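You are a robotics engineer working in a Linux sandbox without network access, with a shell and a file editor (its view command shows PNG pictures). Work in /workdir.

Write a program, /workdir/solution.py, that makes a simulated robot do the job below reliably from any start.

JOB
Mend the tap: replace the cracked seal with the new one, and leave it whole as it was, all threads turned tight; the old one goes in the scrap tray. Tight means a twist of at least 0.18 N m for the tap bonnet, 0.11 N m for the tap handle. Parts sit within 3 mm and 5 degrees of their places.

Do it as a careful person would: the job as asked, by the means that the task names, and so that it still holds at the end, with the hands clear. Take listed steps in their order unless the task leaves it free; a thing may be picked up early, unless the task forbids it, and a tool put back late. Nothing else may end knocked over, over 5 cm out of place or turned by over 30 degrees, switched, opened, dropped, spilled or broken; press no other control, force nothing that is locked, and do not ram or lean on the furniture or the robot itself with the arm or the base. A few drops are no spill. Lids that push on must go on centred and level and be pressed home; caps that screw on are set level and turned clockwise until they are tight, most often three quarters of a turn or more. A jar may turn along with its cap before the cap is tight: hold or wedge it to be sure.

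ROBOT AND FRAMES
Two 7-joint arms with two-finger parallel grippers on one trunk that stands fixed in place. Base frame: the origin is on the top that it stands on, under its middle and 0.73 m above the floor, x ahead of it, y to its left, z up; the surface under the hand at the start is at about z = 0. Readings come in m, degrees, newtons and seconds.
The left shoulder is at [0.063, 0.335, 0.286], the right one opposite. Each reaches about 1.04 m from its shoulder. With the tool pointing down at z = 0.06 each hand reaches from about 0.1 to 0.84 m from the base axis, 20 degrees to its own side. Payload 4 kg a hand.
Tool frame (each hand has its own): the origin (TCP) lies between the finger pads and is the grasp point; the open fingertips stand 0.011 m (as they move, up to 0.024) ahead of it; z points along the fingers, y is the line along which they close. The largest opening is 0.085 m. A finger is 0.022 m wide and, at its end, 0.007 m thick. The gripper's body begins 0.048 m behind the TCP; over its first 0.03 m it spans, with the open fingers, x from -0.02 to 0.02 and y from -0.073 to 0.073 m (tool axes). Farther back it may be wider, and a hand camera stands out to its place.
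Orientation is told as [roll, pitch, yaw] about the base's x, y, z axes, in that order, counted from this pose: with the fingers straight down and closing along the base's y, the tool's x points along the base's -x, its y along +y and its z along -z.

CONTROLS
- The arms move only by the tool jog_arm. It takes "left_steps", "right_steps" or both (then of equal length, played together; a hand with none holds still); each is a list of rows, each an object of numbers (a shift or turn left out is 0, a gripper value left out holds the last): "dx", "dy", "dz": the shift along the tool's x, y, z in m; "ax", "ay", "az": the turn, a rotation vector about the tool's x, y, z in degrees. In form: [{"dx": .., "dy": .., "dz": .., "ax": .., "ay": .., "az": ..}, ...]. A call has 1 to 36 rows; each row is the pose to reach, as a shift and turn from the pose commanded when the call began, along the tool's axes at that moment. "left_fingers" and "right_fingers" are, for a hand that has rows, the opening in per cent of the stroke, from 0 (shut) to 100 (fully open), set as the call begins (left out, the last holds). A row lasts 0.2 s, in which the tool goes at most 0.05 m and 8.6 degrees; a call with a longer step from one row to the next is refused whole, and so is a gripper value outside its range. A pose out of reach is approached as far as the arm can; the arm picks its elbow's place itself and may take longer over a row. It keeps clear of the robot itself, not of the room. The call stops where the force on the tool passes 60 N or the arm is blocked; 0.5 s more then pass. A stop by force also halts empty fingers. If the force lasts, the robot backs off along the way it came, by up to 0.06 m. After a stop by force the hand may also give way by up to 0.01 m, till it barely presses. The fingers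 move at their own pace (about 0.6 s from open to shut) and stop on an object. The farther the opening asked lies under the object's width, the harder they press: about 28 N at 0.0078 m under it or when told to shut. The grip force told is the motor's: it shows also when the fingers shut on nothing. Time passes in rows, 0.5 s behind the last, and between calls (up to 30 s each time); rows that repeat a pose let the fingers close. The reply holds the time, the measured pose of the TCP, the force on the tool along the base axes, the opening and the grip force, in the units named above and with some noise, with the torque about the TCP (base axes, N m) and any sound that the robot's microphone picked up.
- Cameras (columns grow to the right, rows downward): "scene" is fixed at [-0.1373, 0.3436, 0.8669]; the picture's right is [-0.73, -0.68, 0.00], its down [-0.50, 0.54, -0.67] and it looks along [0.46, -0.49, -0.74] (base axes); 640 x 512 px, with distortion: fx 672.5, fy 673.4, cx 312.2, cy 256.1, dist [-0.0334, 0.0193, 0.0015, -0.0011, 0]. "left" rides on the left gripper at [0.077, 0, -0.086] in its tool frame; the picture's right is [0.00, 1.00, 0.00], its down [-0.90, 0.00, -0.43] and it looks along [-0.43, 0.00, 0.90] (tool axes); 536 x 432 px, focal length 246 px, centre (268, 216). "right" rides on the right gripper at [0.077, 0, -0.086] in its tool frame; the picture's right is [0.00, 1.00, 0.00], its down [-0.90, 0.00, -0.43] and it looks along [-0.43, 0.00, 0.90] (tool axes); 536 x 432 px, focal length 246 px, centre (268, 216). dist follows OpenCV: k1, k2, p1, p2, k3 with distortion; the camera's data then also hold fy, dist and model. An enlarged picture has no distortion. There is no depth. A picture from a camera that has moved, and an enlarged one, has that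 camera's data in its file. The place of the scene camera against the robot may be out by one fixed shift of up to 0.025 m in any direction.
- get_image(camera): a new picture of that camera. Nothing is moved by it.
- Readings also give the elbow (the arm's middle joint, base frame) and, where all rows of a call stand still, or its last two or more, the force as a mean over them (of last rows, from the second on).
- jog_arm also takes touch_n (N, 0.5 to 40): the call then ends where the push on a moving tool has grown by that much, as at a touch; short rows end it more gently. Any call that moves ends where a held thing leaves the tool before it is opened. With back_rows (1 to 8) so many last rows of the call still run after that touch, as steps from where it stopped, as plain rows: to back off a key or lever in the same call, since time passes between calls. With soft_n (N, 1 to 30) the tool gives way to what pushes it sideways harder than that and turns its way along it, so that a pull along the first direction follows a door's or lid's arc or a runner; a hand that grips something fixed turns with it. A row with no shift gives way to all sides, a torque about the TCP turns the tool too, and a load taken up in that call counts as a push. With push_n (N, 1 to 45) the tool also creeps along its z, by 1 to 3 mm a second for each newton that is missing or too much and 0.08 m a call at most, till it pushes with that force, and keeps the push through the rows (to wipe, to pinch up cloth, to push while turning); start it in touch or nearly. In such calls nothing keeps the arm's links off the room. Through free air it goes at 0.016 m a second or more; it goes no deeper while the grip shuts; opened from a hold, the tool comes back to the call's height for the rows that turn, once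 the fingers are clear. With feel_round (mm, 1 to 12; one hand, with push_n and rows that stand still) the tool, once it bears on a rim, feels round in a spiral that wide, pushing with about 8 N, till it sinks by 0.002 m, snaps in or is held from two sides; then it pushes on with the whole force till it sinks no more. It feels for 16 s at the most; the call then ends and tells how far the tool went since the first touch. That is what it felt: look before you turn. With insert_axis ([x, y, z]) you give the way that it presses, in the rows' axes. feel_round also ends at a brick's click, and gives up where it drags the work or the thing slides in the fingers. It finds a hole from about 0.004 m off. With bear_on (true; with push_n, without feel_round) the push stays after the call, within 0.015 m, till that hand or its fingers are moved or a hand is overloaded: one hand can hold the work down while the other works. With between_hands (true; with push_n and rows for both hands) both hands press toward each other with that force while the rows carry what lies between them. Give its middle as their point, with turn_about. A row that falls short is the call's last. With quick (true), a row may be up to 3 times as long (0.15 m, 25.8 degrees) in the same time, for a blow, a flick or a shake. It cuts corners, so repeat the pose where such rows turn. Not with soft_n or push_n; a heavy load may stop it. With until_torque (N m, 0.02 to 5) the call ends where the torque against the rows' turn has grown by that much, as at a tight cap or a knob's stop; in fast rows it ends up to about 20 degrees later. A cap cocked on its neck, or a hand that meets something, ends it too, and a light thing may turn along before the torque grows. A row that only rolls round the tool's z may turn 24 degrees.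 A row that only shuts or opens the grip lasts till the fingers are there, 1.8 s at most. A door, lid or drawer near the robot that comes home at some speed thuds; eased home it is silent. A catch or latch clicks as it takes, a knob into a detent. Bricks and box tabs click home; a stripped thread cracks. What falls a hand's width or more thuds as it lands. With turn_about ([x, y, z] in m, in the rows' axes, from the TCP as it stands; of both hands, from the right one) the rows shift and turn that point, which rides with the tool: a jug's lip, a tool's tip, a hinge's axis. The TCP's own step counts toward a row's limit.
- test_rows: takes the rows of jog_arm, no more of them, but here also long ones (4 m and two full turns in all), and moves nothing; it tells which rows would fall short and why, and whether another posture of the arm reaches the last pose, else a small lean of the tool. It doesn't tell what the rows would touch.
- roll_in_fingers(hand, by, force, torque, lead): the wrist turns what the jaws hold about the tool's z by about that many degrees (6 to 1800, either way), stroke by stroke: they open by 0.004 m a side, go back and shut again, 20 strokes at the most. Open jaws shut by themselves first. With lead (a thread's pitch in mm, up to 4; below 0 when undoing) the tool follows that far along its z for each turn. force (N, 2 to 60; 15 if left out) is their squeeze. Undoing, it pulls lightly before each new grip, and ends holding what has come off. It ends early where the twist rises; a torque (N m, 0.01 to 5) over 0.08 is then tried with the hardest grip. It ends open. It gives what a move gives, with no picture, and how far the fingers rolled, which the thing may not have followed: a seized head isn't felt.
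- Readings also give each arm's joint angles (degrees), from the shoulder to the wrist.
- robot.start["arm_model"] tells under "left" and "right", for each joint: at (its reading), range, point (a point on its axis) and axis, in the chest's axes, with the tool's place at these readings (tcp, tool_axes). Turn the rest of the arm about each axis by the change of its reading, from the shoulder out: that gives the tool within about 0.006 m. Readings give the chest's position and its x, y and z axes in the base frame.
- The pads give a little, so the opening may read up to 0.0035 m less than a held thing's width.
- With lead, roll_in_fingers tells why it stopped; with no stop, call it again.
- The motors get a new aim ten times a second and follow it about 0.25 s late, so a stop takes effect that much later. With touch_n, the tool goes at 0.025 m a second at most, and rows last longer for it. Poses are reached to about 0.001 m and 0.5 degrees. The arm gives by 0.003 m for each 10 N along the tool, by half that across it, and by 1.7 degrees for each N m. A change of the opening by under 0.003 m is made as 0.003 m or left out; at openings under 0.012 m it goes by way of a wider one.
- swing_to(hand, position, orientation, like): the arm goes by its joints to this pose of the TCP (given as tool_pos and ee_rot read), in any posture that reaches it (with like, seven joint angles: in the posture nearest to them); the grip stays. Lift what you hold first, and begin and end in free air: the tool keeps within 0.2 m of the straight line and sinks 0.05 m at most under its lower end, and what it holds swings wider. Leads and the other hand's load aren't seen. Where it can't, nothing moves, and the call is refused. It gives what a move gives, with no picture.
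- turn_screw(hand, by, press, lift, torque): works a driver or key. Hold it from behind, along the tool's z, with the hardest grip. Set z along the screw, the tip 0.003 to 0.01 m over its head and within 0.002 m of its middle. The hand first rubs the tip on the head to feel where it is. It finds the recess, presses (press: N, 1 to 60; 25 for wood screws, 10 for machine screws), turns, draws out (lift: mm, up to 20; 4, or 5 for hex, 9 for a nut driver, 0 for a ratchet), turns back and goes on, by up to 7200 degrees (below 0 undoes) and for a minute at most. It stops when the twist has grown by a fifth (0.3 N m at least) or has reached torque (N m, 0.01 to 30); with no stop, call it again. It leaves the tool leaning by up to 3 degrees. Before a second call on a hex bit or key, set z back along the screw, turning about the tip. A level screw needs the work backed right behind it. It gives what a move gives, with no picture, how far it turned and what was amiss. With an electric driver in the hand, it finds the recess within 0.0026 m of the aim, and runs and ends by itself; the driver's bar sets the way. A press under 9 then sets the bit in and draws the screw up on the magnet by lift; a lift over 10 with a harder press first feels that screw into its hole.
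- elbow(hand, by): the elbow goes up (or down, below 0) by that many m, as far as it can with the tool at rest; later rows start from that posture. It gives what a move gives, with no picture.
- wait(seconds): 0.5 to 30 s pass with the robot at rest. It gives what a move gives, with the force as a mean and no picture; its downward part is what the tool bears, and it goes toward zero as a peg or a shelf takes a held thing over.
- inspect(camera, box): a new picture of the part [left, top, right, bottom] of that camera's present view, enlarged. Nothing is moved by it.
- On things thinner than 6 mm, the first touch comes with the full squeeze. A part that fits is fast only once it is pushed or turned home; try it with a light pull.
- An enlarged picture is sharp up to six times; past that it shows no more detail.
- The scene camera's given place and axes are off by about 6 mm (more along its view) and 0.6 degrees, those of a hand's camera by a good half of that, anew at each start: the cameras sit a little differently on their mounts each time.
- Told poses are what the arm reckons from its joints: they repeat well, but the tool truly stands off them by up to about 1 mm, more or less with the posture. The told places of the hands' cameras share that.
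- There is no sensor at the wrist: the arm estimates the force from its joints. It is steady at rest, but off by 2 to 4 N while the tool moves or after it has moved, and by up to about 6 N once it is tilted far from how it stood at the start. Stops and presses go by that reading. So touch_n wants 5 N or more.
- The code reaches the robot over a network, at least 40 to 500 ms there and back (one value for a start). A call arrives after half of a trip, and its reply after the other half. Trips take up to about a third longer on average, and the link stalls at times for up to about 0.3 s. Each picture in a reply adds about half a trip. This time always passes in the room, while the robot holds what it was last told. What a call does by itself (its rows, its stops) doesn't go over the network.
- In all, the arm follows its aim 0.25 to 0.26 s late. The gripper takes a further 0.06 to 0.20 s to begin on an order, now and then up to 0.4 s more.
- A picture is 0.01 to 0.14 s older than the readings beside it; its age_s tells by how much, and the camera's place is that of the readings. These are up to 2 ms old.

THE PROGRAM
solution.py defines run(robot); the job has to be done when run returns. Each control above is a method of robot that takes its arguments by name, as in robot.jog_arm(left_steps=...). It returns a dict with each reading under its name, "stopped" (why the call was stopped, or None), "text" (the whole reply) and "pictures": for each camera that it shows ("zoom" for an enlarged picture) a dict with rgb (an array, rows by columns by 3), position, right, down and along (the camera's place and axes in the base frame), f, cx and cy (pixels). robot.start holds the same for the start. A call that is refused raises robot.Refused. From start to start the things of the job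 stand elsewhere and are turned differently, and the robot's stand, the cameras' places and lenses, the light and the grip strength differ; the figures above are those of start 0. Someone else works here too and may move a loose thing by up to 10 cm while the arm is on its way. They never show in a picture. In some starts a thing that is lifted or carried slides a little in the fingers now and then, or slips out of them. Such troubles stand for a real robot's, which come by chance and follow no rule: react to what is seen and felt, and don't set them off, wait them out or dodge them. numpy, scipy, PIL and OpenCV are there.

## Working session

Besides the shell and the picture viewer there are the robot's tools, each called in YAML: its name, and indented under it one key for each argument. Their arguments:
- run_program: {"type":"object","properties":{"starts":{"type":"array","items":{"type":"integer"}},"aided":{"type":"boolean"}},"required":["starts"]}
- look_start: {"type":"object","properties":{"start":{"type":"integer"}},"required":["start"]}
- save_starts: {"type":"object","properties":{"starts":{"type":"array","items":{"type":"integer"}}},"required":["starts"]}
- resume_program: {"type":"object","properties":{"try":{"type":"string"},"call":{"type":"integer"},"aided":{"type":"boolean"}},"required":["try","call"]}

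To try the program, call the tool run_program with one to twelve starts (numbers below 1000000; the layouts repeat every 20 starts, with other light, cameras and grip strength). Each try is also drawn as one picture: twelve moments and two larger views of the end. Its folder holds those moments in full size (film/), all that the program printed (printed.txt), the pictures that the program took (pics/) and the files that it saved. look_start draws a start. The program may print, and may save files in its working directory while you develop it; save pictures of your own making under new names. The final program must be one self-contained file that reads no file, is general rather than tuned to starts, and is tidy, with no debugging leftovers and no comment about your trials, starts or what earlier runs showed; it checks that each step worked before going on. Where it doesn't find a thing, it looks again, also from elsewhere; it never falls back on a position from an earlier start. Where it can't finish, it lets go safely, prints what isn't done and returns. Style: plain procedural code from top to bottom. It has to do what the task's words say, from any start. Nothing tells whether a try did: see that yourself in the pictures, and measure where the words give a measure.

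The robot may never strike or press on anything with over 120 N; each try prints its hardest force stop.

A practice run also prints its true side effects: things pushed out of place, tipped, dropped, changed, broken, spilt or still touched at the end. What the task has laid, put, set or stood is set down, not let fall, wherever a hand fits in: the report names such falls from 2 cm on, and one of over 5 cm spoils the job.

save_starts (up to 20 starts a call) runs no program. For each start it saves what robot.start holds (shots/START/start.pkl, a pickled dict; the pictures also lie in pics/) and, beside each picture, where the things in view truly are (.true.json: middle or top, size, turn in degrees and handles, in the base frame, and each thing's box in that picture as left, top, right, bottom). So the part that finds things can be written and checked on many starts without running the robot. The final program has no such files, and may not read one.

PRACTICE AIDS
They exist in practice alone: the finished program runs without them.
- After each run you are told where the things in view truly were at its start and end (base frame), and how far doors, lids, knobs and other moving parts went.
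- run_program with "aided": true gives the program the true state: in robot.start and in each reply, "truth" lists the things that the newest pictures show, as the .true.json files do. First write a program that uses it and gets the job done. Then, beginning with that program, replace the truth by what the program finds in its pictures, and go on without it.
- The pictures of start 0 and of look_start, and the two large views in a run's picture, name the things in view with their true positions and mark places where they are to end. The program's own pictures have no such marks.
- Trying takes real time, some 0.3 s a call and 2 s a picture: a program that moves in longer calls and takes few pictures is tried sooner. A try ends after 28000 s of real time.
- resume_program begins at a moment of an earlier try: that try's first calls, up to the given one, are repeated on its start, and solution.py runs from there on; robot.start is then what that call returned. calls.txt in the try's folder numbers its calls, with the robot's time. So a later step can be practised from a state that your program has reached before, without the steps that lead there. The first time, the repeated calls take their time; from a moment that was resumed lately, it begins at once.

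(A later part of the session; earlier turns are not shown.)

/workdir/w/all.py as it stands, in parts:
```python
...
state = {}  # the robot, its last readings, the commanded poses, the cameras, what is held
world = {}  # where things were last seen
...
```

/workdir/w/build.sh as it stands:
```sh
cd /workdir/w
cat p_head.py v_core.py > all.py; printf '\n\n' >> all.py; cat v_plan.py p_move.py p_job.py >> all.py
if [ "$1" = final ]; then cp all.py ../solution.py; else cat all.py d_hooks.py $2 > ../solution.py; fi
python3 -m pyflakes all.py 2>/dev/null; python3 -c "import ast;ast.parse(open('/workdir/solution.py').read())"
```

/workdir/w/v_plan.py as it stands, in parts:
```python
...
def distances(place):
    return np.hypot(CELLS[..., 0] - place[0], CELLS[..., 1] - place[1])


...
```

```bash
cd /workdir/w; cat p_job.py
```

```text
# ---------------------------------------------------------------- finding things

def overlook(hand, y, lean):
    """A picture down on the table from high above; more lean looks nearer to the robot."""
    start, pose = state['aim'][hand], np.array([0.39 - 0.0016 * lean, y, 0.42, 0, lean, easy_yaw(hand, (0.36, y)) / 3])
    high = raised(start, max(0, 0.36 - start[2]))
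    glide(hand, straight(start, high) + straight(high, pose) + [pose], None if state['held'] else 0.06)
    return wide_view(hand)


def views():
    """Rounds of four pictures that cover the table, each round from other places."""
    for middle in (0.05, -0.04, 0.14):
        hands = sorted(SIDE, key=lambda hand: hand != state['hand'])
        yield [overlook(hand, middle + 0.2 * SIDE[hand], lean) for lean in (24, 0) for hand in hands]


def survey():
    """Map the table with both hand cameras."""
    tap = tray = seal = None
    for pics in views():
        leaflet = leaflet_cells(pics[0]) | leaflet_cells(pics[2])
        for pic in pics:
            printed = leaflet_cells(pic) | leaflet
            tap = spot_tap(pic, printed) if tap is None else tap
            tray = spot_tray(pic) if tray is None else tray
            seal = spot_blue(pic, printed) if seal is None else seal
        if tap is not None and tray is not None and seal is not None:
            world.update({'tap': tap, 'tray': tray, 'leaflet': leaflet, 'first views': pics, 'last seen': {},
                          'thread hand': 'right' if tap[1] > 0 else 'left'})
            world['parts'] = {part['name']: (part, on_stud(part['seat']), UP) for part in PARTS}
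            world['parts']['new seal'] = (NEW_SEAL, seal, UP)
            map_clutter(pics)
            return
    raise Setback('the tap, the scrap tray or the new seal is not to be seen')


def map_clutter(pics):
    """Mark what stands on the table besides the things that are known by name."""
    cells = [clutter_cells(pic) for pic in pics]
    odd = 2 * sum(grown(odd, 0.008) & seen for odd, seen in cells) > sum(seen for _, seen in cells)
    world['clutter'] = np.zeros_like(odd)
    for blob in blobs(odd & ~grown(height_map() > 0, 0.016), 0.0006):
        world['clutter'] |= hull(blob) if hull(blob).sum() * CELL ** 2 < 0.015 else blob
    world['clutter'] |= sum(seen for _, seen in cells) == 0


def study_tap(hand):
    """Take the tap's exact place, as this arm reckons it."""
    x, y, heading = world['tap']
    for yaw in (0, 60, -60):
        hover([hand], (x, y), 0.27, np.degrees(heading) + yaw, 0.05)
        pic = close_view(hand, np.array([x + 0.04 * np.cos(heading), y + 0.04 * np.sin(heading), 0]), 0.1)
        trials = [world['tap'] + [0, 0, turn] for turn in np.radians(np.arange(-6, 7, 1.5))]
        shifts = [best_shift(pic, *plate_edges(place), grid(0.001, 0.012, 0.012, 0), 2) for place in trials]
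        best = int(np.argmax([score for _, score in shifts]))
        place, match = fit_plate(pic, trials[best] + shifts[best][0], (4, 2, 2))
        if match > 0.5:
            world['tap'] = place
            world['parts'].update({part['name']: (part, on_stud(part['seat']), UP) for part in PARTS[:3]})
            return
    raise Setback('there is no clear picture of the tap')


def find_tray():
    for pics in views():
        for pic in pics:
            if (tray := spot_tray(pic)) is not None:
                world['tray'] = tray
                return
    raise Setback('the scrap tray is not to be seen')


def identify(part, place, yaw):
    """Look closely at a place; True if the part rests there, whichever way up."""
    try:
        hand = hover(SIDE, place, 0.13, yaw, 0.06)
    except Setback:
        return False
    floor = height_map()[round_cells(place, 0.01)].min()
    guesses = [(np.r_[place[:2], floor * (floor < 0.006) + resting_height(part, axis)], axis) for axis in resting_axes(part)]
    pic = view_of(hand, part, guesses[0][0], 0.03)
    centre, axis, match = find_near(pic, part, guesses, 0.03)
    propped = find_near(pic, part, [(centre, axis)], 0.003, leeway=0.005)
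    if propped[2] > match + 0.1:
        centre, axis, match = propped
    if match < 0.55 or any(np.linalg.norm(centre - other) < 0.012 for _, other, _ in world['parts'].values()):
        return False
    world['parts'][part['name']] = (part, centre, np.sign(axis[2]) * UP if abs(axis[2]) > 0.995 else axis)
    return True


def look_for(part):
    """Find a part that has fallen or been moved: on the stud, or wherever the table looks different."""
    last, hand = world['last seen'].get(part['name'], world['tap']), world['thread hand']
    if np.linalg.norm(last[:2] - world['tap'][:2]) < 0.05:
        hover([hand], world['tap'], max(0.17, part['seat'] + 0.09), 0, 0.05)
        if height_on_stud(hand, part, STUD_TOP + part['height'] / 2 - part['seat']) is not None:
            return
    for yaw, pics in zip((0, -90, 90), views()):
        world['tray'] = next((tray for tray in map(spot_tray, pics) if tray is not None), world['tray'])
        worth = novelty(pics, world['first views']) / (1 + distances(last) / 0.3)
        for other, centre, _ in world['parts'].values():
            worth[round_cells(centre, other['width'] / 2 + 0.004)] = 0
        places = peaks(worth, 4, 0.03) + [last] + [spot_blue(pic, world['leaflet']) for pic in pics if part is NEW_SEAL]
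        if any(identify(part, place, yaw) for place in places if place is not None):
            return
    raise Setback(f"the {part['name']} is not to be found")


def free_spots(hands):
    """Bare places on the table near the tap that these hands get at with ease, the best first."""
    bare = (height_map() == 0) & WORK_AREA
    room = cv2.distanceTransform(bare.astype(np.uint8), cv2.DIST_L2, 5) * CELL
    worth = 6 * np.minimum(room, 0.085) - distances(world['tap']) - 3 * np.maximum(0, 0.16 - CELLS[..., 0])
    for hand in hands:
        worth -= 5 * np.maximum(0, abs(distances(SHOULDER * [1, SIDE[hand], 1]) - 0.46) - 0.16)
    return peaks(np.where(room > 0.035, worth, -np.inf), 6, 0.05)


# ---------------------------------------------------------------- taking and setting down

def on_stud(height):
    return np.r_[world['tap'][:2], height]


def is_on_stud(part):
    centre = world['parts'][part['name']][1]
    return same_place(centre, world['tap']) and centre[2] > 0.07


def open_for(part):
    return part['width'] + 0.013


def shut_on(hand, part):
    set_fingers(hand, part['shut'])
    if reading(hand, 'finger_force') < 1.5 or abs(reading(hand, 'width') - part['width'] + 0.001) > 0.0035:
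        set_fingers(hand, open_for(part))
        world['parts'].pop(part['name'], None)
        raise Setback(f"the {part['name']} is not between the fingers")


def note_held(hand, part, centre, axis):
    pose = measured(hand)
    axes = axes_of(pose)
    state['held'] = (part, ((centre - pose[:3]) @ axes) * [1, 0, 1], in_tool(part, axis, pose))
    del world['parts'][part['name']]


def held_centre(hand):
    pose = measured(hand)
    return pose[:3] + axes_of(pose) @ state['held'][1]


def release(hand, axis=UP):
    part, centre = state['held'][0], held_centre(hand)
    state['held'], world['parts'][part['name']] = None, (part, centre, axis)
    set_fingers(hand, open_for(part))


def in_tool(part, axis, pose):
    """A part's axis in the tool's axes; of a seal's two ends, the one toward the hand counts as its top."""
    axis = axis @ axes_of(pose)
    return -axis if axis[2] > 0 and not part['turns'] else axis


def righting_lean(axis):
    """The lean that brings a held part upright, from its axis in the tool's axes."""
    return np.degrees(np.arctan2(axis[0], -axis[2]))


def over_floor(pose, floor):
    """The pose, raised where needed to keep the fingertips off the floor."""
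    lean = np.radians(pose[4])
    return raised(pose, max(0, floor + 0.024 * np.cos(lean) + 0.011 * abs(np.sin(lean)) - pose[2]))


def grasp_pose(part, centre, axis, yaw, lean=0.0):
    pose = np.r_[centre + part['grip'] * axis, 0, lean, yaw]
    pose[:3] -= part['depth'] * axes_of(pose)[:, 2]
    return over_floor(pose, max(0, centre[2] - resting_height(part, axis)) + 0.0022)


def carry_pose(centre, yaw, tipped=0.0):
    """The pose that has the held part's centre there, and its axis upright or tipped by so many degrees."""
    _, offset, axis = state['held']
    pose = np.array([0, 0, 0, 0, righting_lean(axis) + tipped, yaw])
    pose[:3] = centre - axes_of(pose) @ offset
    return pose


def yaws_for(axis):
    """The yaws that put the line of the jaws across a part's axis."""
    heading = np.degrees(np.arctan2(axis[1], axis[0]))
    return YAWS if abs(axis[2]) > 0.99 else [yaw for yaw in (heading - 180, heading, heading + 180) if abs(yaw) < 165]


def grips(part, centre, axis, hands, tops):
    """The ways to take a part, as (cost, hand, pose, the lean that would then bring it upright)."""
    poses = [grasp_pose(part, centre, axis, yaw, lean) for yaw in yaws_for(axis) for lean in LEANS]
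    return [(awkwardness(hand, pose, open_for(part), tops), hand, pose, righting_lean(in_tool(part, axis, pose)))
            for hand in hands for pose in poses]


def can_lean(lean):
    return LEANS[0] - 3 < lean < LEANS[-1] + 5


def detour(lean):
    """The cost of first setting down a part that is held so: upright if the hand can lean that far, else lying."""
    return 15 + (lean / 22) ** 2 if can_lean(lean) else 60 if can_lean(lean + 90) or can_lean(lean - 90) else np.inf


def least_strain(hand, place, leans):
    return min(strain(hand, np.r_[place, 0, lean, yaw]) for yaw in YAWS for lean in leans)


def clear_of_stud(part, height):
    """How far a part with its centre at this height has to rise to be well above the stud."""
    return STUD_TOP + 0.012 + part['height'] / 2 - height


def pick_up(part, onward):
    """Take a part that is not screwed on; onward(hand, lean) is the cost of going on with it so. Gives the hand."""
    _, centre, axis = world['parts'][part['name']]
    world['last seen'][part['name']] = centre
    options = [(cost + min(onward(hand, lean), detour(lean)), hand, [raised(pose, 0.05), pose])
               for cost, hand, pose, lean in grips(part, centre, axis, SIDE, obstacles(centre)) if cost < np.inf]
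    hand, pose = first_in_reach([(cost + np.random.uniform(0, 2 * state['setbacks']), *rest) for cost, *rest in options])
    travel(hand, raised(pose, 0.05), open_for(part))
    for radius in (0.012, 0.004):
        centre, axis = see_part(hand, part, centre, axis, radius)
        pose = grasp_pose(part, centre, axis, min(yaws_for(axis), key=lambda yaw: abs(yaw - pose[5])), pose[4])
        go(hand, np.r_[pose[:2], state['aim'][hand][2], pose[3:]])
        if not feel_to(hand, pose) and measured(hand)[2] > pose[2] + 0.002:
            raise Setback(f"the fingers do not get round the {part['name']}")
    lift = clear_of_stud(part, centre[2]) if is_on_stud(part) else 0.02
    shut_on(hand, part)
    note_held(hand, part, centre, axis)
    if not feel_to(hand, raised(state['aim'][hand], lift), force=12):
        release(hand, axis)
        raise Setback(f"the {part['name']} does not come away")
    return hand


def fetch(part, onward):
    """Get a part into a hand that can go on with it, by way of the table where it has to be righted or passed on."""
    for _ in range(5):
        hand = unscrew(part) if part['turns'] and is_on_stud(part) else pick_up(part, onward)
        see_held(hand)
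        if onward(hand, righting_lean(state['held'][2])) < 15:
            return hand
        put_aside(hand, min(SIDE, key=lambda other: onward(other, 0)))
    raise Setback(f"there is no good hold on the {part['name']}")


def bring_over(hand, centre, lift, yaw, tipped=0.0):
    """Carry the held part to that much above a place, minding how it sits in the fingers."""
    travel(hand, raised(carry_pose(centre, yaw, tipped), lift))
    for _ in range(3):
        as_thought = see_held(hand)
        if not can_lean(righting_lean(state['held'][2]) + tipped):
            raise Setback('the part has swung too far in the fingers')
        go(hand, raised(carry_pose(centre, yaw, tipped), lift))
        if as_thought:
            break


def lower_to(hand, pose, force=6):
    """Lower the held part till it bears on something; True if that is at this pose. A seal is too soft to be felt."""
    soft = not state['held'][0]['turns']
    free = feel_to(hand, raised(pose, -0.001 if soft else -0.005), force, pace=0.003)
    return (soft or not free) and abs(measured(hand)[2] - pose[2]) < 0.003


def set_down(hand, centre, yaw, tipped, floor):
    """Lower the held part to a floor, let go and see it rest there; gives its centre."""
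    part = state['held'][0]
    pose = over_floor(carry_pose(centre, yaw, tipped), floor)
    axis = axes_of(pose) @ state['held'][2]
    if not lower_to(hand, pose):
        world['clutter'] |= round_cells(centre, 0.01)
        raise Setback(f"the {part['name']} does not get down to its place")
    release(hand, axis)
    go(hand, raised(state['aim'][hand], 0.05))
    axis = max(resting_axes(part), key=lambda rest: rest @ axis if part['turns'] else abs(rest @ axis))
    return see_part(hand, part, np.r_[centre[:2], floor + resting_height(part, axis)], axis, 0.008)[0]


def put_aside(hand, next_hand):
    """Stand the held part on a bare place of the table, or else lay it so that the next grip can right it."""
    (part, _, held_axis), tops, options = state['held'], obstacles(), []
    lean = righting_lean(held_axis)
    tipped = 0 if can_lean(lean) else -90 * np.sign(lean)
    for rank, spot in enumerate(free_spots({hand, next_hand})):
        for yaw in YAWS:
            axis = axes_of([0, 0, 0, 0, lean + tipped, yaw]) @ held_axis
            centre = spot + resting_height(part, axis) * UP
            pose = over_floor(carry_pose(centre, yaw, tipped), 0)
            cost = rank + awkwardness(hand, pose, open_for(part), tops)
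            if tipped and cost < np.inf:
                cost += min(grip[0] + detour(grip[3]) for grip in grips(part, centre, axis, SIDE, tops))
            options.append((cost, hand, [raised(pose, 0.04), pose]))
    _, pose = first_in_reach(options)
    centre = np.r_[(pose[:3] + axes_of(pose) @ state['held'][1])[:2], resting_height(part, axes_of(pose) @ held_axis)]
    bring_over(hand, centre, 0.04, pose[5], tipped)
    set_down(hand, centre, pose[5], tipped, 0.0)


# ---------------------------------------------------------------- the stud and its threads

def stud_pose(part, height, yaw):
    return grasp_pose(part, on_stud(height), UP, yaw)


def stroke_yaws(hand, part):
    """The least and the greatest yaw of a stroke of the wrist on the tap."""
    tops, options = obstacles(world['tap']), []
    for low in range(-150, 151 - STROKE, 10):
        sweep = [stud_pose(part, part['seat'], low + turn) for turn in range(0, STROKE + 1, 30)]
        cost = max(awkwardness(hand, pose, open_for(part), tops) for pose in sweep)
        options.append((cost, hand, [raised(sweep[0], 0.07)] + sweep))
    high = first_in_reach(options)[1][5]
    return high - STROKE, high


def centre_on_stud(hand):
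    """Shut jaws centre themselves on a part on the stud, which tells the axis's place along their line."""
    pose = measured(hand)
    across = axes_of(pose)[:2, 1]
    world['tap'][:2] += 0.6 * across * ((pose[:2] - world['tap'][:2]) @ across)


def stroke(hand, start, end, pull=0.0, opening=None, rate=24, **options):
    """Turn the tool on the stud's axis from one pose to the other, and pull upward if asked; True unless stopped."""
    path = [state['aim'][hand], start] + straight(start, end, turn=rate) + [raised(end, pull)] * 2 * (pull > 0)
    return jog(hand, path, opening, bound=True, **options)


def unscrew(part):
    """Turn a part off its thread stroke by stroke, with a light pull after each, and lift it off; gives the hand."""
    hand = world['thread hand']
    low, high = stroke_yaws(hand, part)
    height, lead = world['parts'][part['name']][1][2], part['pitch'] * STROKE / 360
    travel(hand, raised(stud_pose(part, height, low), max(clear_of_stud(part, height), 0.045)), open_for(part))
    if not feel_to(hand, stud_pose(part, height, low)):
        raise Setback(f"the fingers do not get round the {part['name']}")
    for _ in range((part['turns'] + 3) * 360 // STROKE):
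        shut_on(hand, part)
        centre_on_stud(hand)
        end = stud_pose(part, height + lead, high)
        stroke(hand, stud_pose(part, height, low), end, pull=0.003)
        height = min(height + lead, part['seat'] + part['turns'] * part['pitch'] + 0.002)
        if measured(hand)[2] > end[2] + 0.0018:
            note_held(hand, part, on_stud(height + 0.0025), UP)
            if feel_to(hand, raised(state['aim'][hand], clear_of_stud(part, height + 0.003)), force=12):
                return hand
            state['held'] = None
        else:
            centre_on_stud(hand)
        world['parts'][part['name']] = (part, on_stud(height), UP)
        stroke(hand, stud_pose(part, height, high), stud_pose(part, height, low), opening=open_for(part))
    raise Setback(f"the {part['name']} does not come off its thread")


def put_on_stud(part, yaws):
    """Fetch a part and lower it over the stud, to its seat or to the start of its thread; gives the hand."""
    centre = on_stud(part['seat'] + part['turns'] * part['pitch'])
    lift = clear_of_stud(part, centre[2])

    def onward(hand, lean):
        fit = hand == world['thread hand'] and abs(lean) < (12 if part['turns'] else 22)
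        return (lean / 10) ** 2 if fit else np.inf

    hand = fetch(part, onward)
    tops, poses = obstacles(centre), [carry_pose(centre, yaw) for yaw in yaws]
    yaw = first_in_reach([(awkwardness(hand, pose, open_for(part), tops), hand, [raised(pose, lift), pose]) for pose in poses])[1][5]
    for _ in range(4):
        bring_over(hand, centre, lift, yaw)
        pose = carry_pose(centre, yaw)
        if lower_to(hand, pose):
            return hand
        if held_centre(hand)[2] - part['height'] / 2 < STUD_TOP - 0.008 and lower_to(hand, pose, 12):
            return hand
        go(hand, raised(pose, lift))
    raise Setback(f"the {part['name']} does not go onto the stud")


def screw_on(hand, low, high):
    """Screw the held part down from the start of its thread till it is tight."""
    part = state['held'][0]
    lead, rest = part['pitch'] * STROKE / 360, held_centre(hand)[2] - 0.0005
    jog(hand, [carry_pose(on_stud(rest - lead * k / 16), high - STROKE * k / 16) for k in range(17)], bound=True)
    release(hand)
    height, stops = part['seat'] + part['turns'] * part['pitch'] - lead, 0
    go(hand, stud_pose(part, height, low))
    for _ in range((part['turns'] + 3) * 360 // STROKE):
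        stroke(hand, stud_pose(part, height, measured(hand)[5]), stud_pose(part, height, high), opening=open_for(part))
        shut_on(hand, part)
        centre_on_stud(hand)
        lower = max(height - lead, part['seat'])
        if stroke(hand, stud_pose(part, height, high), stud_pose(part, lower, low), rate=6 if stops else 20, until_torque=TIGHT):
            centre_on_stud(hand)
            height, stops = lower, 0
        elif stops and measured(hand)[5] > low + 30:
            # A stop by torque turns back a little, so end with a plain turn that lets the pads slip.
            stroke(hand, state['aim'][hand], state['aim'][hand] - [0, 0, 0, 0, 0, 30], rate=5)
            set_fingers(hand, open_for(part))
            return
        else:
            stops += 1
    raise Setback(f"the {part['name']} does not get tight")


def check_seated(hand, part):
    """Lift the open hand and see that the part sits at its proper height."""
    go(hand, raised(state['aim'][hand], 0.055))
    for turn in (0, -45 * np.sign(state['aim'][hand][5] or 1)):
        go(hand, state['aim'][hand] + [0, 0, 0, 0, 0, turn])
        height = height_on_stud(hand, part, 0.008)
        if height is not None and height < 0.0025:
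            return
    if height is None:
        del world['parts'][part['name']]
    raise Setback(f"the {part['name']} is not at its seat")


# ---------------------------------------------------------------- the steps of the job

def get_ready():
    survey()
    for hand in sorted(SIDE, key=lambda hand: hand == world['thread hand']):
        calibrate(hand)
    study_tap(world['thread hand'])


def take_off(part):
    if is_on_stud(part):
        hand = unscrew(part)
        put_aside(hand, hand)


def in_tray(hand, place):
    """Whether the tray's red floor is seen all round this place."""
    ring = round_cells(place, 0.03) & ~round_cells(place, 0.02)
    return red_cells(wide_view(hand), TRAY_FLOOR)[ring].mean() > 0.7


def scrap_old_seal():
    part = OLD_SEAL
    centre = np.r_[world['tray'][:2], TRAY_FLOOR + part['height'] / 2]
    ease = {hand: least_strain(hand, centre + 0.021 * UP, LEANS[1:-3]) for hand in SIDE}
    hand = fetch(part, lambda hand, lean: ease[hand] + (lean / 22) ** 2 if can_lean(lean) else np.inf)
    tops, lean = obstacles(), righting_lean(state['held'][2])
    poses = [over_floor(carry_pose(centre, yaw, tipped), TRAY_FLOOR) for yaw in YAWS for tipped in (0, 10, -10, 20, -20)]
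    _, pose = first_in_reach([(awkwardness(hand, pose, open_for(part), tops) + abs(pose[4] - lean) / 5, hand,
                               [raised(pose, 0.08), pose]) for pose in poses])
    bring_over(hand, centre, 0.08, pose[5], pose[4] - lean)
    if not in_tray(hand, centre) or not in_tray(hand, set_down(hand, centre, pose[5], pose[4] - lean, TRAY_FLOOR)):
        find_tray()
        raise Setback('the scrap tray has moved')


def fit_new_seal():
    hand = put_on_stud(NEW_SEAL, YAWS)
    release(hand)
    check_seated(hand, NEW_SEAL)


def put_back(part):
    low, high = stroke_yaws(world['thread hand'], part)
    hand = put_on_stud(part, [high])
    screw_on(hand, low, high)
    check_seated(hand, part)


def free_the_hand():
    """Take the working hand up and out of things, and set down what it holds."""
    hand = state['hand']
    if not state['held'] and reading(hand, 'finger_force') > 1.5:
        set_fingers(hand, reading(hand, 'width') + 0.013)
    feel_to(hand, raised(state['aim'][hand], np.clip(0.25 - state['aim'][hand][2], 0, 0.06)), force=15)
    if state['held']:
        see_held(hand)
        put_aside(hand, hand)


def attempt(step, *arguments):
    """Do a step; after a setback find the parts again and start it over. True if it got done."""
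    for state['setbacks'] in range(7):
        try:
            if state['setbacks'] and step is not get_ready:
                free_the_hand()
                for part in PARTS:
                    if part['name'] not in world['parts']:
                        look_for(part)
            step(*arguments)
            return True
        except (Setback, state['robot'].Refused) as problem:
            print(f'Setback: {problem}.')
    return False


def withdraw():
    free_the_hand()
    for hand in sorted(SIDE, key=lambda hand: hand != state['hand']):
        travel(hand, rest_pose(hand))


def run(robot):
    world.clear()
    state.update(robot=robot, readings=robot.wait(seconds=0.5), held=None, hand='right', camera={},
                 mount={hand: np.zeros(6) for hand in SIDE})
    state['aim'] = {hand: measured(hand) for hand in SIDE}
    steps = [('find the things', get_ready), ('take off the handle', take_off, HANDLE),
             ('take off the bonnet', take_off, BONNET), ('scrap the cracked seal', scrap_old_seal),
             ('fit the new seal', fit_new_seal), ('screw on the bonnet', put_back, BONNET),
             ('screw on the handle', put_back, HANDLE)]
    while steps and attempt(*steps[0][1:]):
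        steps.pop(0)
    print('Not done: ' + ', '.join(step[0] for step in steps) + '.' if steps else 'The tap is mended.')
    for _ in range(3 * bool(world)):
        try:
            withdraw()
            break
        except (Setback, robot.Refused) as problem:
            print(f'Setback while withdrawing: {problem}.')
```

```bash
cd /workdir/w; cat d_hooks.py show.py dev.py; ls /workdir; ls /workdir/* | head -80
```

```text
# ---------------------------------------------------------------- DEV HOOKS
import pickle as _pk, time as _tm, traceback as _tb, sys as _sys
from PIL import Image as _Im
_log = open('log.txt', 'w'); _D = dict(n=0, truth=None, calls=0, pic=None)
def _f(v, k=1, d=1): return np.round(np.asarray(v, float) * k, d).tolist()
def _say(*a):
    print('%6.1f #%d' % (state['readings'].get('t', 0) if 'readings' in state else 0, _D['calls']), *a, file=_log); _log.flush()
_NAMES = {'handle': 'tap handle', 'bonnet': 'tap bonnet'}
def _true(name):
    for t in _D['truth'] or []:
        if t['name'] == _NAMES.get(name, name): return t
class _Robot:
    def __init__(s, r): s.r = r; s.Refused = r.Refused; s.start = r.start
    def __getattr__(s, k):
        def call(**kw):
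            _D['calls'] += 1
            try: r = getattr(s.r, k)(**kw)
            except Exception as e: _say('REFUSED', k, e); raise
            if k in ('inspect', 'get_image'): _D['truth'] = r.get('truth')
            if k == 'test_rows' and 'fall short' in r['text']: _say('  test', r['text'][:230])
            if k == 'jog_arm':
                h = 'left' if 'left_steps' in kw else 'right'
                extra = [l for l in r['text'].split('\n') if not l.startswith(('left', 'right', 'chest', 't:', 'stopped'))]
                _say('  jog', h[0], next(f.name[:9] for f in _tb.extract_stack()[::-1] if f.name not in ('call','jog','glide','<genexpr>','go','g')), len(kw[h + '_steps']), _f(r[h + '_tool_pos'], 1000), r[h + '_ee_rot'], 'F', r[h + '_ft_force'], 'Tz', r[h + '_ft_torque'][2], 'w', _f(r[h + '_width'], 1000), r[h + '_finger_force'], 'el', _f(r[h + '_elbow'][2], 1, 2), (r['stopped'] or '')[:400], extra or '')
                if extra or (r['stopped'] and 'changed by as much' not in r['stopped']): print('%.0f' % r['t'], (r['stopped'] or '')[:120], str(extra)[:150])
            return r
        return call
def _keep(tag, pic, **more):
    _D['n'] += 1; name = '%03d_%s' % (_D['n'], tag)
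    d = {k: v for k, v in pic.items() if isinstance(k, str)}; d.update(truth=_D['truth'], **more)
    _pk.dump(d, open(name + '.pkl', 'wb')); return name
def _wrap(name, after=None):
    f = globals()[name]
    def g(*a, **k):
        if not after: _say(name, [x['name'] if isinstance(x, dict) and 'name' in x else x for x in a if isinstance(x, (str, dict)) and (isinstance(x, str) or 'name' in x)])
        before = state.get('held'); r = f(*a, **k)
        if after: after(r, before, *a, **k)
        return r
    globals()[name] = g
def _a_close(r, b, hand, *a): _D['pic'] = r
def _a_wide(r, b, hand): _say('wide', _keep('wide_' + hand, r))
def _a_cal(r, b, hand): _say('cal', hand, r, _f(state['mount'][hand], 1000), _keep('cal_' + hand, _D['pic']))
def _err(name, c):
    t = _true(name); return (_f(c - t['centre'], 1000), 'tilt', t.get('tilt')) if t else None
def _a_see(r, b, hand, part, centre, axis, radius):
    _say('see', part['name'], 'match %.2f' % r[2], 'moved', _f(r[0] - centre, 1000), 'err', _err(part['name'], r[0]), _keep('see_' + part['name'].replace(' ', '_'), _D['pic'], part=part['name'], guess=(centre, axis, radius), fit=r[:3]))
def _a_held(r, b, hand):
    p, c, a = state['held']
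    _say('held', p['name'], r, _f(c, 1000), _f(np.degrees(a[:2])), 'was', _f(b[1], 1000), 'err', _err(p['name'], held_centre(hand)), _keep('held_' + p['name'].replace(' ', '_'), _D['pic'], part=p['name'], guess=b[1:], fit=(c, a)))
def _a_study(r, b, hand):
    if _D.get(hand) is None: _D[hand] = 1; _say('tap', hand, _f(world['axis'][hand], 1000), _f(np.degrees(world['tap'][2])), _keep('tap_' + hand, _D['pic']))
def _a_first(r, b, options): _say('plan', r[0], _f(r[1][-1][:3], 1000, 0), _f(r[1][-1][3:]), 'cost %.1f' % min(o[0] for o in options if o[2] is r[1]))
def _a_survey(r, b): _say('survey', _f(world['tap'], 1, 3), _f(world['tray'], 1, 3), _f(world['loose']['new seal'][1], 1, 3)); _pk.dump(world, open('world.pkl', 'wb'))
for _n, _a in (('close_view', _a_close), ('wide_view', _a_wide), ('calibrate', _a_cal), ('see_part', _a_see), ('see_held', _a_held), ('study_tap', _a_study), ('first_in_reach', _a_first), ('survey', _a_survey)): _wrap(_n, _a)
for _n in ('unscrew', 'put_aside', 'pick_up', 'put_on_stud', 'screw_on', 'scrap_old_seal', 'fit_new_seal', 'look_for'): _wrap(_n)
_run = run
def run(robot):
    try: _run(_Robot(robot))
    except Exception: _say(_tb.format_exc()); print(_tb.format_exc()[-700:])
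    _say('axis', {h: _f(a, 1000) for h, a in world.get('axis', {}).items()})
    for h in SIDE:
        wide_view(h)
    _log.close()
import sys; exec(open('/workdir/w/p_head.py').read()); exec(open('/workdir/w/v_core.py').read())
from dev import *
P={p['name']:p for p in PARTS}
ims=[]
for f in sys.argv[2:]:
    p=load(f); im=None
    if 'fit' in p:
        c,a=p['fit'][:2]
        if 'held' in f: c,a=p['tool'][0]+p['tool'][1]@c,p['tool'][1]@a
        im=dots(p,outline(p,P[p['part']],c,a)[0])
    else: im=draw(p,[],scale=1,gain=1.2)
    cv2.putText(im,f.split('runs/')[-1][:-4]+(' %.2f'%p['fit'][2] if 'fit' in p and len(p['fit'])>2 else ''),(4,14),0,.5,(255,255,0),1,cv2.LINE_AA); ims.append(im)
sheet(ims,int(sys.argv[1]))
import pickle, json, glob, os, numpy as np, cv2
from geo import load, sheet, draw, circ, box
np.set_printoptions(precision=2,suppress=True,linewidth=170)
def dots(p,P,scale=1,gain=1.3,crop=None,col=(0,255,0),im=None):
    if im is None: im=draw(p,[],crop=crop,scale=scale,gain=gain)
    o=np.array(crop[:2]) if crop else 0
    from geo import proj
    for q in (proj(p,P)-o)*scale-.5: cv2.circle(im,tuple(np.clip(np.round(q*16),-1e6,1e6).astype(int)),14,col,-1,cv2.LINE_AA,4)
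    return im
def old(f,m=None):
    p=load(f); p['opening']=p['width']; return p
data
pics
runs
shots
solution.py
start0
w
/workdir/solution.py

/workdir/data:
s0
s1
s10
s11
s12
s13
s14
s15
s16
s17
s18
s19
s2
s3
s4
s5
s6
s7
s8
s9

/workdir/pics:

/workdir/runs:
002_start0
003_start0
004_start0
005_start0
006_start0
007_start0
008_start0
009_start0
010_start0
011_start0
012_start0
013_start14
013_start2
013_start8
013_start9
014_start0
014_start1
014_start10
014_start3
014_start4
014_start5
014_start6
014_start7
015_start11
015_start12
015_start13
015_start15
015_start16
015_start17
015_start18
015_start19
016_start0
017_start0
018_start0
019_start21
019_start22
019_start23
019_start24
019_start25
019_start26
019_start27
019_start28
020_start22
020_start29
020_start30
020_start31
020_start32
020_start34
020_start36
020_start37

/workdir/shots:
0
```

```bash
cd /workdir/w; cat > d_hooks.py <<'EOF'


# ---------------------------------------------------------------- DEV HOOKS
import pickle as _pk, time as _tm, traceback as _tb, sys as _sys
_log = open('log.txt', 'w'); _D = dict(n=0, truth=None, calls=0, pic=None, fit=None)
def _f(v, k=1, d=1): return np.round(np.asarray(v, float) * k, d).tolist()
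def _say(*a):
    print('%6.1f #%d' % (state['readings'].get('t', 0) if 'readings' in state else 0, _D['calls']), *a, file=_log); _log.flush()
_NAMES = {'handle': 'tap handle', 'bonnet': 'tap bonnet'}
def _true(name):
    for t in _D['truth'] or []:
        if t['name'] == _NAMES.get(name, name): return t
class _Robot:
    def __init__(s, r): s.r = r; s.Refused = r.Refused; s.start = r.start
    def __getattr__(s, k):
        def call(**kw):
            try: r = getattr(s.r, k)(**kw)
            except Exception as e: _say('REFUSED', k, e); raise
            finally: _D['calls'] += 1
            if k in ('inspect', 'get_image'): _D['truth'] = r.get('truth')
            if k == 'test_rows' and 'fall short' in r['text']: _say('  test', r['text'][:130])
            if k == 'jog_arm':
                h = 'left' if 'left_steps' in kw else 'right'
                extra = [l for l in r['text'].split('\n') if not l.startswith(('left', 'right', 'chest', 't:', 'stopped'))]
                _say('  jog', h[0], next(f.name[:9] for f in _tb.extract_stack()[::-1] if f.name not in ('call','jog','glide','<genexpr>','go','g')), len(kw[h + '_steps']), _f(r[h + '_tool_pos'], 1000), r[h + '_ee_rot'], 'F', r[h + '_ft_force'], 'Tz', r[h + '_ft_torque'][2], 'w', _f(r[h + '_width'], 1000), r[h + '_finger_force'], 'el', _f(r[h + '_elbow'][2], 1, 2), (r['stopped'] or '')[:400], extra or '')
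                if extra or (r['stopped'] and 'changed by as much' not in r['stopped']): print('%.0f' % r['t'], (r['stopped'] or '')[:100], str(extra)[:100])
            return r
        return call
def _plain(pic): return {k: (_plain(v) if k == 'as told' else v) for k, v in pic.items() if isinstance(k, str)}
def _keep(tag, pic, **more):
    _D['n'] += 1; name = '%03d_%s' % (_D['n'], tag.replace(' ', '_'))
    d = _plain(pic); d.update(truth=_D['truth'], **more)
    _pk.dump(d, open(name + '.pkl', 'wb')); return name
def _wrap(name, after=None):
    f = globals()[name]
    def g(*a, **k):
        if not after: _say(name, [x['name'] if isinstance(x, dict) else x for x in a if isinstance(x, str) or isinstance(x, dict) and 'name' in x])
        before = state.get('held'); r = f(*a, **k)
        if after: after(r, before, *a, **k)
        return r
    globals()[name] = g
def _err(name, c):
    t = _true(name); return (_f(c - t['centre'], 1000), 'tilt', t.get('tilt')) if t else None
def _a_close(r, b, hand, *a): _D['pic'] = r
def _a_wide(r, b, hand): _say('wide', _keep('wide_' + hand, r))
def _a_mount(r, b, pic): _say('cal', 'match %.2f' % r[1], _f(r[0], 1000), _keep('cal', pic))
def _a_near(r, b, pic, part, guesses, radius, leeway=0):
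    _say('see', part['name'], 'match %.2f' % r[2], _f(r[0], 1000), _f(r[1], 1, 2), 'moved', _f(r[0] - guesses[0][0], 1000), 'err', _err(part['name'], r[0]), _keep('see_' + part['name'], pic, part=part['name'], guess=(guesses, radius, leeway), fit=r))
def _a_stud(r, b, pic, part, centre, rise):
    _say('stud', part['name'], 'match %.2f' % r[2], 'over seat', _f(r[0] - centre, 1000), 'err', _err(part['name'], r[0]), _keep('stud_' + part['name'], pic, part=part['name'], guess=(centre, rise), fit=r))
def _a_held(r, b, pic, part, centre, axis):
    _say('held', part['name'], 'match %.2f' % r[2], _f(r[0], 1000), _f(np.degrees(r[1][:2])), 'was', _f(centre, 1000), _f(np.degrees(axis[:2])), 'err', _err(part['name'], pic['tool'][0] + pic['tool'][1] @ r[0]), _keep('held_' + part['name'], pic, part=part['name'], guess=(centre, axis), fit=r))
def _a_study(r, b, hand): _say('tap', hand, _f(world['tap'][:2], 1000), _f(np.degrees(world['tap'][2])), _keep('tap_' + hand, _D['pic']))
def _a_first(r, b, options): _say('plan', r[0], _f(r[1][:3], 1000, 0), _f(r[1][3:]), 'cost %.1f' % min(o[0] for o in options if o[2][-1] is r[1]))
def _dump(name): _pk.dump(dict(world, **{'first views': [_plain(p) for p in world['first views']]}), open(name, 'wb'))
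def _a_survey(r, b): _say('survey', _f(world['tap'], 1, 3), _f(world['tray'], 1, 3), _f(world['parts']['new seal'][1], 1, 3)); _dump('world.pkl')
def _a_tray(r, b, hand, place): _say('in_tray', r, _f(place, 1000))
def _a_peaks(r, b, worth, count, apart): _say('peaks', [(_f(p[:2], 1000, 0), round(float(worth[distances(p) < 0.001].max()), 2)) for p in r])
for _n, _a in (('close_view', _a_close), ('wide_view', _a_wide), ('fit_mount', _a_mount), ('find_near', _a_near), ('find_on_stud', _a_stud), ('find_in_fingers', _a_held), ('study_tap', _a_study), ('first_in_reach', _a_first), ('survey', _a_survey), ('in_tray', _a_tray), ('peaks', _a_peaks)): _wrap(_n, _a)
for _n in ('unscrew', 'put_aside', 'pick_up', 'put_on_stud', 'screw_on', 'scrap_old_seal', 'fit_new_seal', 'look_for', 'identify', 'check_seated', 'free_the_hand', 'find_tray'): _wrap(_n)
_print = print
def print(*a, **k):
    if 'file' not in k and a and str(a[0]).startswith(('Setback', 'Not done', 'The tap')): _say('>>>', *a)
    _print(*a, **k)
_run = run
def run(robot):
    try: _run(_Robot(robot))
    except Exception: _say(_tb.format_exc()); print(_tb.format_exc()[-700:])
    _say('tap', _f(world.get('tap', [0]), 1000))
    _log.close()
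EOF
sh build.sh; python3 -m pyflakes all.py; cat geo.py; cat /workdir/runs/019_start28/printed.txt | head -20
```

```text
import numpy as np, pickle, cv2, json
from PIL import Image, ImageDraw
def load(f): return pickle.load(open(f,'rb'))
def ray(p,u,v):
    d=p['along']+p['right']*(u-p['cx'])/p['f']+p['down']*(v-p['cy'])/p['f']; return d/np.linalg.norm(d)
def proj(p,P):
    d=np.asarray(P,float)-p['position']; z=d@p['along']
    return np.stack([p['cx']+p['f']*(d@p['right'])/z,p['cy']+p['f']*(d@p['down'])/z],-1)
def tri(obs):
    A=np.zeros((3,3));b=np.zeros(3)
    for p,u,v in obs:
        d=ray(p,u,v);M=np.eye(3)-np.outer(d,d);A+=M;b+=M@p['position']
    return np.linalg.solve(A,b)
def onz(p,u,v,z):
    d=ray(p,u,v); return p['position']+d*(z-p['position'][2])/d[2]
def box(lo,hi):
    c=np.array([[x,y,z] for x in (lo[0],hi[0]) for y in (lo[1],hi[1]) for z in (lo[2],hi[2])])
    return [c[[i,j]] for i in range(8) for j in range(i+1,8) if bin(i^j).count('1')==1]
def circ(c,r,n=60):
    a=np.linspace(0,2*np.pi,n); return np.array(c)+np.stack([r*np.cos(a),r*np.sin(a),0*a],1)
def draw(p,curves,crop=None,scale=2,gain=1.0):
    im=np.clip(p["rgb"]*float(gain),0,255).astype(np.uint8); H,W=im.shape[:2]
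    x0,y0,x1,y1=crop or (0,0,W,H)
    im=cv2.resize(im[y0:y1,x0:x1],None,fx=scale,fy=scale,interpolation=cv2.INTER_CUBIC)
    for c in curves:
        q=(proj(p,c)-[x0,y0])*scale-0.5
        cv2.polylines(im,[np.round(q*16).astype(np.int32)],False,(0,255,0),1,cv2.LINE_AA,4)
    return im
def sheet(ims,cols,out='/workdir/w/m.png'):
    h=max(i.shape[0] for i in ims);w=max(i.shape[1] for i in ims)
    W=np.zeros((h*((len(ims)+cols-1)//cols),w*cols,3),np.uint8)
    for k,i in enumerate(ims): W[h*(k//cols):h*(k//cols)+i.shape[0],w*(k%cols):w*(k%cols)+i.shape[1]]=i
    Image.fromarray(W).save(out)
174 stopped in row 7 (right hand): the held thing left the tool; the commanded pose is now the measured one ['heard: thud']
Stopped: Lost({'name': 'handle', 'width': 0.0305, 'shut': 0.0185, 'height': 0.079, 'seat': 0.1535, 'grip': 0.0245, 'depth': 0.0, 'pitch': 0.00125, 'turns': 6, 'profile': [(12, 0), (12, 17), (11.2, 18), (15.5, 59), (15.5, 72), (10, 79)], 'bore': 0, 'rims': [(12, 0), (12, 17), (15.7, 59), (15.8, 66), (15.5, 72), (10, 79)], 'flanks': [((12, 1), (12, 16), 5), ((11.4, 20), (15.3, 57), 14)]}). Not done: take off the handle, take off the bonnet, scrap the cracked seal, fit the new seal, screw on the bonnet, screw on the handle
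python3.13: No module named pyflakes
```

run_program:
  starts: [28,8,9,14]
  aided: true

```text
start 28: the program ran to its end; ended at 647 s after 307 calls; force stops 0; side effects: none; picture: runs/021_start28/film.png
truly, at the start (base frame, m): new seal middle [0.065, 0.219, 0.006], turned -16.0 degrees; tap bonnet middle [0.17, 0.03, 0.089], turned -90.0 degrees; tap handle middle [0.17, 0.03, 0.154], turned -90.0 degrees; drip scrap top [0.077, -0.181, 0.004], turned -119.0 degrees; leaflet middle [0.419, -0.318, 0.133], turned -99.0 degrees; handle rest middle [0.227, -0.122, 0.017], turned -75.0 degrees
truly, at the end (base frame, m): new seal middle [0.17, 0.03, 0.092], turned -57.0 degrees; tap bonnet middle [0.215, 0.231, 0.012], turned -153.0 degrees; tap handle middle [0.17, 0.184, 0.04], turned -112.0 degrees; cracked seal middle [0.086, -0.178, 0.01], turned -90.0 degrees; drip scrap top [0.077, -0.181, 0.004], turned -119.0 degrees; leaflet middle [0.419, -0.318, 0.133], turned -99.0 degrees; tap spares carton middle [0.46, 0.45, 0.028], turned -98.0 degrees
Setback: the bonnet is not where it should be.
Setback: the bonnet is not where it should be.
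Setback: the bonnet is not where it should be.
Setback: the bonnet is not where it should be.
Setback: neither arm has a clear way to the place.
Setback: neither arm has a clear way to the place.
Setback: neither arm has a clear way to the place.
Not done: screw on the bonnet, screw on the handle.

start 8: the program ran to its end; ended at 563 s after 309 calls; force stops 0; side effects: none; picture: runs/021_start8/film.png
truly, at the start (base frame, m): new seal middle [0.065, 0.219, 0.006], turned -16.0 degrees; tap bonnet middle [0.17, 0.03, 0.089], turned -90.0 degrees; tap handle middle [0.17, 0.03, 0.154], turned -90.0 degrees; leaflet middle [0.419, -0.318, 0.133], turned -99.0 degrees; handle rest middle [0.227, -0.122, 0.017], turned -75.0 degrees
truly, at the end (base frame, m): tap bonnet middle [0.17, 0.03, 0.089], turned 159.0 degrees; tap handle middle [0.17, 0.03, 0.154], turned -79.0 degrees; cracked seal middle [0.077, -0.189, 0.01], turned -105.0 degrees; drip scrap top [0.077, -0.181, 0.004], turned -119.0 degrees; leaflet middle [0.419, -0.318, 0.133], turned -99.0 degrees
403 stopped in row 8 (right hand): the torque grew by the amount asked; the commanded pose is now the me []
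408 stopped in row 4 (right hand): the torque grew by the amount asked; the commanded pose is now the me []
546 stopped in row 8 (right hand): the torque grew by the amount asked; the commanded pose is now the me []
551 stopped in row 4 (right hand): the torque grew by the amount asked; the commanded pose is now the me []
The tap is mended.

start 9: the program ran to its end; ended at 587 s after 311 calls; force stops 0; side effects: none; picture: runs/021_start9/film.png
truly, at the start (base frame, m): new seal middle [0.047, 0.095, 0.006], turned 36.0 degrees; tap bonnet middle [0.17, 0.08, 0.089], turned -90.0 degrees; tap handle middle [0.17, 0.08, 0.154], turned -90.0 degrees; drip scrap top [0.19, -0.242, 0.004], turned -66.0 degrees; leaflet middle [0.409, -0.267, 0.133], turned -88.0 degrees; handle rest middle [0.234, -0.048, 0.017], turned -92.0 degrees; scrap tray middle [0.19, -0.242, 0.013], turned -66.0 degrees
truly, at the end (base frame, m): tap bonnet middle [0.17, 0.08, 0.089], turned -94.0 degrees; tap handle middle [0.17, 0.08, 0.154], turned -83.0 degrees; cracked seal middle [0.189, -0.241, 0.01], turned -75.0 degrees; drip scrap top [0.19, -0.242, 0.004], turned -66.0 degrees; tap spares carton middle [0.46, 0.5, 0.028], turned -98.0 degrees
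407 stopped in row 5 (right hand): the torque grew by the amount asked; the commanded pose is now the me []
411 stopped in row 7 (right hand): the torque grew by the amount asked; the commanded pose is now the me []
509 stopped in row 5 (right hand): the torque grew by the amount asked; the commanded pose is now the me []
524 stopped in row 8 (right hand): the torque grew by the amount asked; the commanded pose is now the me []
570 stopped in row 6 (right hand): the torque grew by the amount asked; the commanded pose is now the me []
575 stopped in row 5 (right hand): the torque grew by the amount asked; the commanded pose is now the me []
The tap is mended.

start 14: the program ran to its end; ended at 53 s after 138 calls; force stops 0; side effects: none; picture: runs/021_start14/film.png
truly, at the start (base frame, m): new seal middle [0.311, 0.221, 0.006], turned -112.0 degrees; tap bonnet middle [0.17, 0.18, 0.089], turned -90.0 degrees; tap handle middle [0.17, 0.18, 0.154], turned -90.0 degrees; drip scrap top [0.189, -0.107, 0.004], turned -72.0 degrees; leaflet middle [0.481, -0.196, 0.133], turned -87.0 degrees
truly, at the end (base frame, m): new seal middle [0.311, 0.221, 0.006], turned -112.0 degrees; tap bonnet middle [0.17, 0.18, 0.089], turned -90.0 degrees; tap handle middle [0.17, 0.18, 0.154], turned -90.0 degrees; drip scrap top [0.189, -0.107, 0.004], turned -72.0 degrees; tap spares carton middle [0.46, 0.6, 0.028], turned -98.0 degrees
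Setback: neither arm has a clear way to the place.
Setback: neither arm has a clear way to the place.
Setback: neither arm has a clear way to the place.
Setback: neither arm has a clear way to the place.
Setback: neither arm has a clear way to the place.
Setback: neither arm has a clear way to the place.
Setback: neither arm has a clear way to the place.
Not done: take off the handle, take off the bonnet, scrap the cracked seal, fit the new seal, screw on the bonnet, screw on the handle.
```

```bash
cd /workdir/runs; grep -v "  test" 021_start14/log.txt | cut -c1-220 | head -40; grep "  test" 021_start14/log.txt | head -12
```

```text
   1.1 #2   jog r overlook 8 [351.2, -150.2, 419.6] [-0.1, 24.1, -6.2] F [0.1, -2.5, 1.5] Tz -0.12 w 60.0 0.1 el 0.68  
   3.6 #3 wide 001_wide_right
   3.6 #4   jog l overlook 7 [348.6, 268.1, 423.4] [-0.2, 21.9, 9.6] F [0.7, 0.4, -0.8] Tz -0.1 w 60.5 0.0 el 0.68  
   8.9 #5 wide 002_wide_left
   8.9 #6   jog r overlook 6 [389.9, -149.8, 420.4] [-0.1, -0.1, -6.1] F [2.4, -1.6, -0.1] Tz 0.08 w 60.5 0.1 el 0.7  
  10.7 #7 wide 003_wide_right
  10.7 #8   jog l overlook 5 [390.2, 249.6, 419.8] [-0.1, -0.1, 11.4] F [0.9, 0.5, -0.9] Tz -0.1 w 60.5 0.1 el 0.67  
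  12.3 #9 wide 004_wide_left
  12.3 #9 survey [0.17, 0.179, -0.005] [0.19, -0.108, 1.893] [0.311, 0.221, 0.006]
  12.3 #10   jog r travel 13 [279.7, -550.5, 419.8] [-0.1, 0.1, -100.0] F [0.3, -3.4, 0.6] Tz 0.14 w 60.5 0.1 el 0.71  
  16.6 #11 plan left [270.0, 179.0, 270.0] [0.0, 0.0, 15.0] cost 2.5
  16.6 #12   jog l travel 7 [270.1, 179.1, 269.2] [-0.2, 0.0, 15.1] F [0.4, 0.6, -0.6] Tz 0.07 w 50.5 0.0 el 0.55  
  18.7 #13 wide 005_wide_left
  18.7 #14 cal match 0.97 [0.6, -0.2, -1.7, -3.8, -3.1, 1.3] 006_cal
  18.7 #15   jog l travel 12 [279.3, 549.6, 419.8] [-0.2, -0.2, 100.1] F [0.1, 0.2, -0.2] Tz 0.1 w 50.5 0.1 el 0.59  
  22.4 #16 plan right [270.0, 179.0, 270.0] [0.0, 0.0, 0.0] cost 2.0
  22.4 #17   jog r travel 20 [269.6, 179.2, 269.8] [-0.1, -0.2, -0.1] F [0.2, -1.7, 0.5] Tz 0.07 w 50.5 0.0 el 0.62  
  27.3 #18 wide 007_wide_right
  27.3 #19 cal match 0.88 [1.2, -0.3, 0.4, -0.4, -1.3, -2.4] 008_cal
  27.3 #36 plan right [170.0, 179.0, 270.0] [0.0, 0.0, 45.0] cost 4.3
  27.3 #37   jog r travel 7 [170.7, 179.2, 270.1] [0.0, -0.2, 45.0] F [2.2, -1.9, 1.3] Tz 0.01 w 50.5 0.1 el 0.63  
  31.5 #38 tap right [169.4, 178.9] -0.0 009_tap_right
  31.5 #38 unscrew ['handle']
  31.5 #51 >>> Setback: neither arm has a clear way to the place.
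  31.5 #51 free_the_hand []
  31.5 #52   jog r feel_to 1 [170.8, 179.3, 270.0] [0.0, -0.1, 45.0] F [2.1, -1.7, 1.2] Tz 0.0 w 50.5 0.1 el 0.63  
  33.8 #52 unscrew ['handle']
  33.8 #65 >>> Setback: neither arm has a clear way to the place.
  33.8 #65 free_the_hand []
  33.8 #66   jog r feel_to 1 [170.8, 179.3, 270.0] [0.0, -0.1, 45.0] F [2.1, -1.8, 1.2] Tz 0.0 w 50.5 0.1 el 0.63  
  36.1 #66 unscrew ['handle']
  36.1 #79 >>> Setback: neither arm has a clear way to the place.
  36.1 #79 free_the_hand []
  36.1 #80   jog r feel_to 1 [170.8, 179.3, 270.0] [0.0, -0.1, 45.0] F [2.1, -1.8, 1.2] Tz 0.0 w 50.5 0.1 el 0.63  
  38.4 #80 unscrew ['handle']
  38.4 #93 >>> Setback: neither arm has a clear way to the place.
  38.4 #93 free_the_hand []
  38.4 #94   jog r feel_to 1 [170.8, 179.3, 270.0] [0.0, -0.1, 45.0] F [2.1, -1.8, 1.2] Tz 0.02 w 50.5 0.0 el 0.63  
  40.5 #94 unscrew ['handle']
  40.5 #107 >>> Setback: neither arm has a clear way to the place.
  27.3 #20   test right hand would fall short: row 1 (row 1: the arm would meet the other arm; short by 0.006 m and 0.0 degrees; no clear posture re
  27.3 #21   test right hand would fall short: row 1 (row 1: the arm would meet the other arm; short by 0.062 m and 9.0 degrees; no clear posture re
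  27.3 #22   test right hand would fall short: row 1 (row 1: the arm would meet the other arm; short by 0.014 m and 2.0 degrees; no clear posture re
  27.3 #23   test right hand would fall short: row 1 (row 1: the arm would meet the other arm; short by 0.07 m and 21.0 degrees; no clear posture re
  27.3 #24   test right hand would fall short: row 1 (row 1: the arm would meet the other arm; short by 0.012 m and 4.0 degrees; no clear posture re
  27.3 #25   test right hand would fall short: row 1 (row 1: the arm would meet the other arm; short by 0.075 m and 34.0 degrees; no clear posture r
  27.3 #26   test right hand would fall short: row 1 (row 1: the arm would meet the other arm; short by 0.077 m and 47.0 degrees; no clear posture r
  27.3 #27   test right hand would fall short: row 1 (row 1: the arm would meet the other arm; short by 0.079 m and 60.0 degrees; no clear posture r
  27.3 #28   test right hand would fall short: row 1 (row 1: the arm would meet the other arm; short by 0.081 m and 73.0 degrees; no clear posture r
  27.3 #29   test right hand would fall short: row 1 (row 1: the arm would meet the other arm; short by 0.044 m and 0.0 degrees; no clear posture re
  27.3 #30   test right hand would fall short: row 1 (row 1: the arm would meet the other arm; short by 0.083 m and 88.0 degrees; no clear posture r
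  27.3 #31   test right hand would fall short: row 1 (row 1: the arm would meet the other arm; short by 0.034 m and 4.0 degrees; no clear posture re
```

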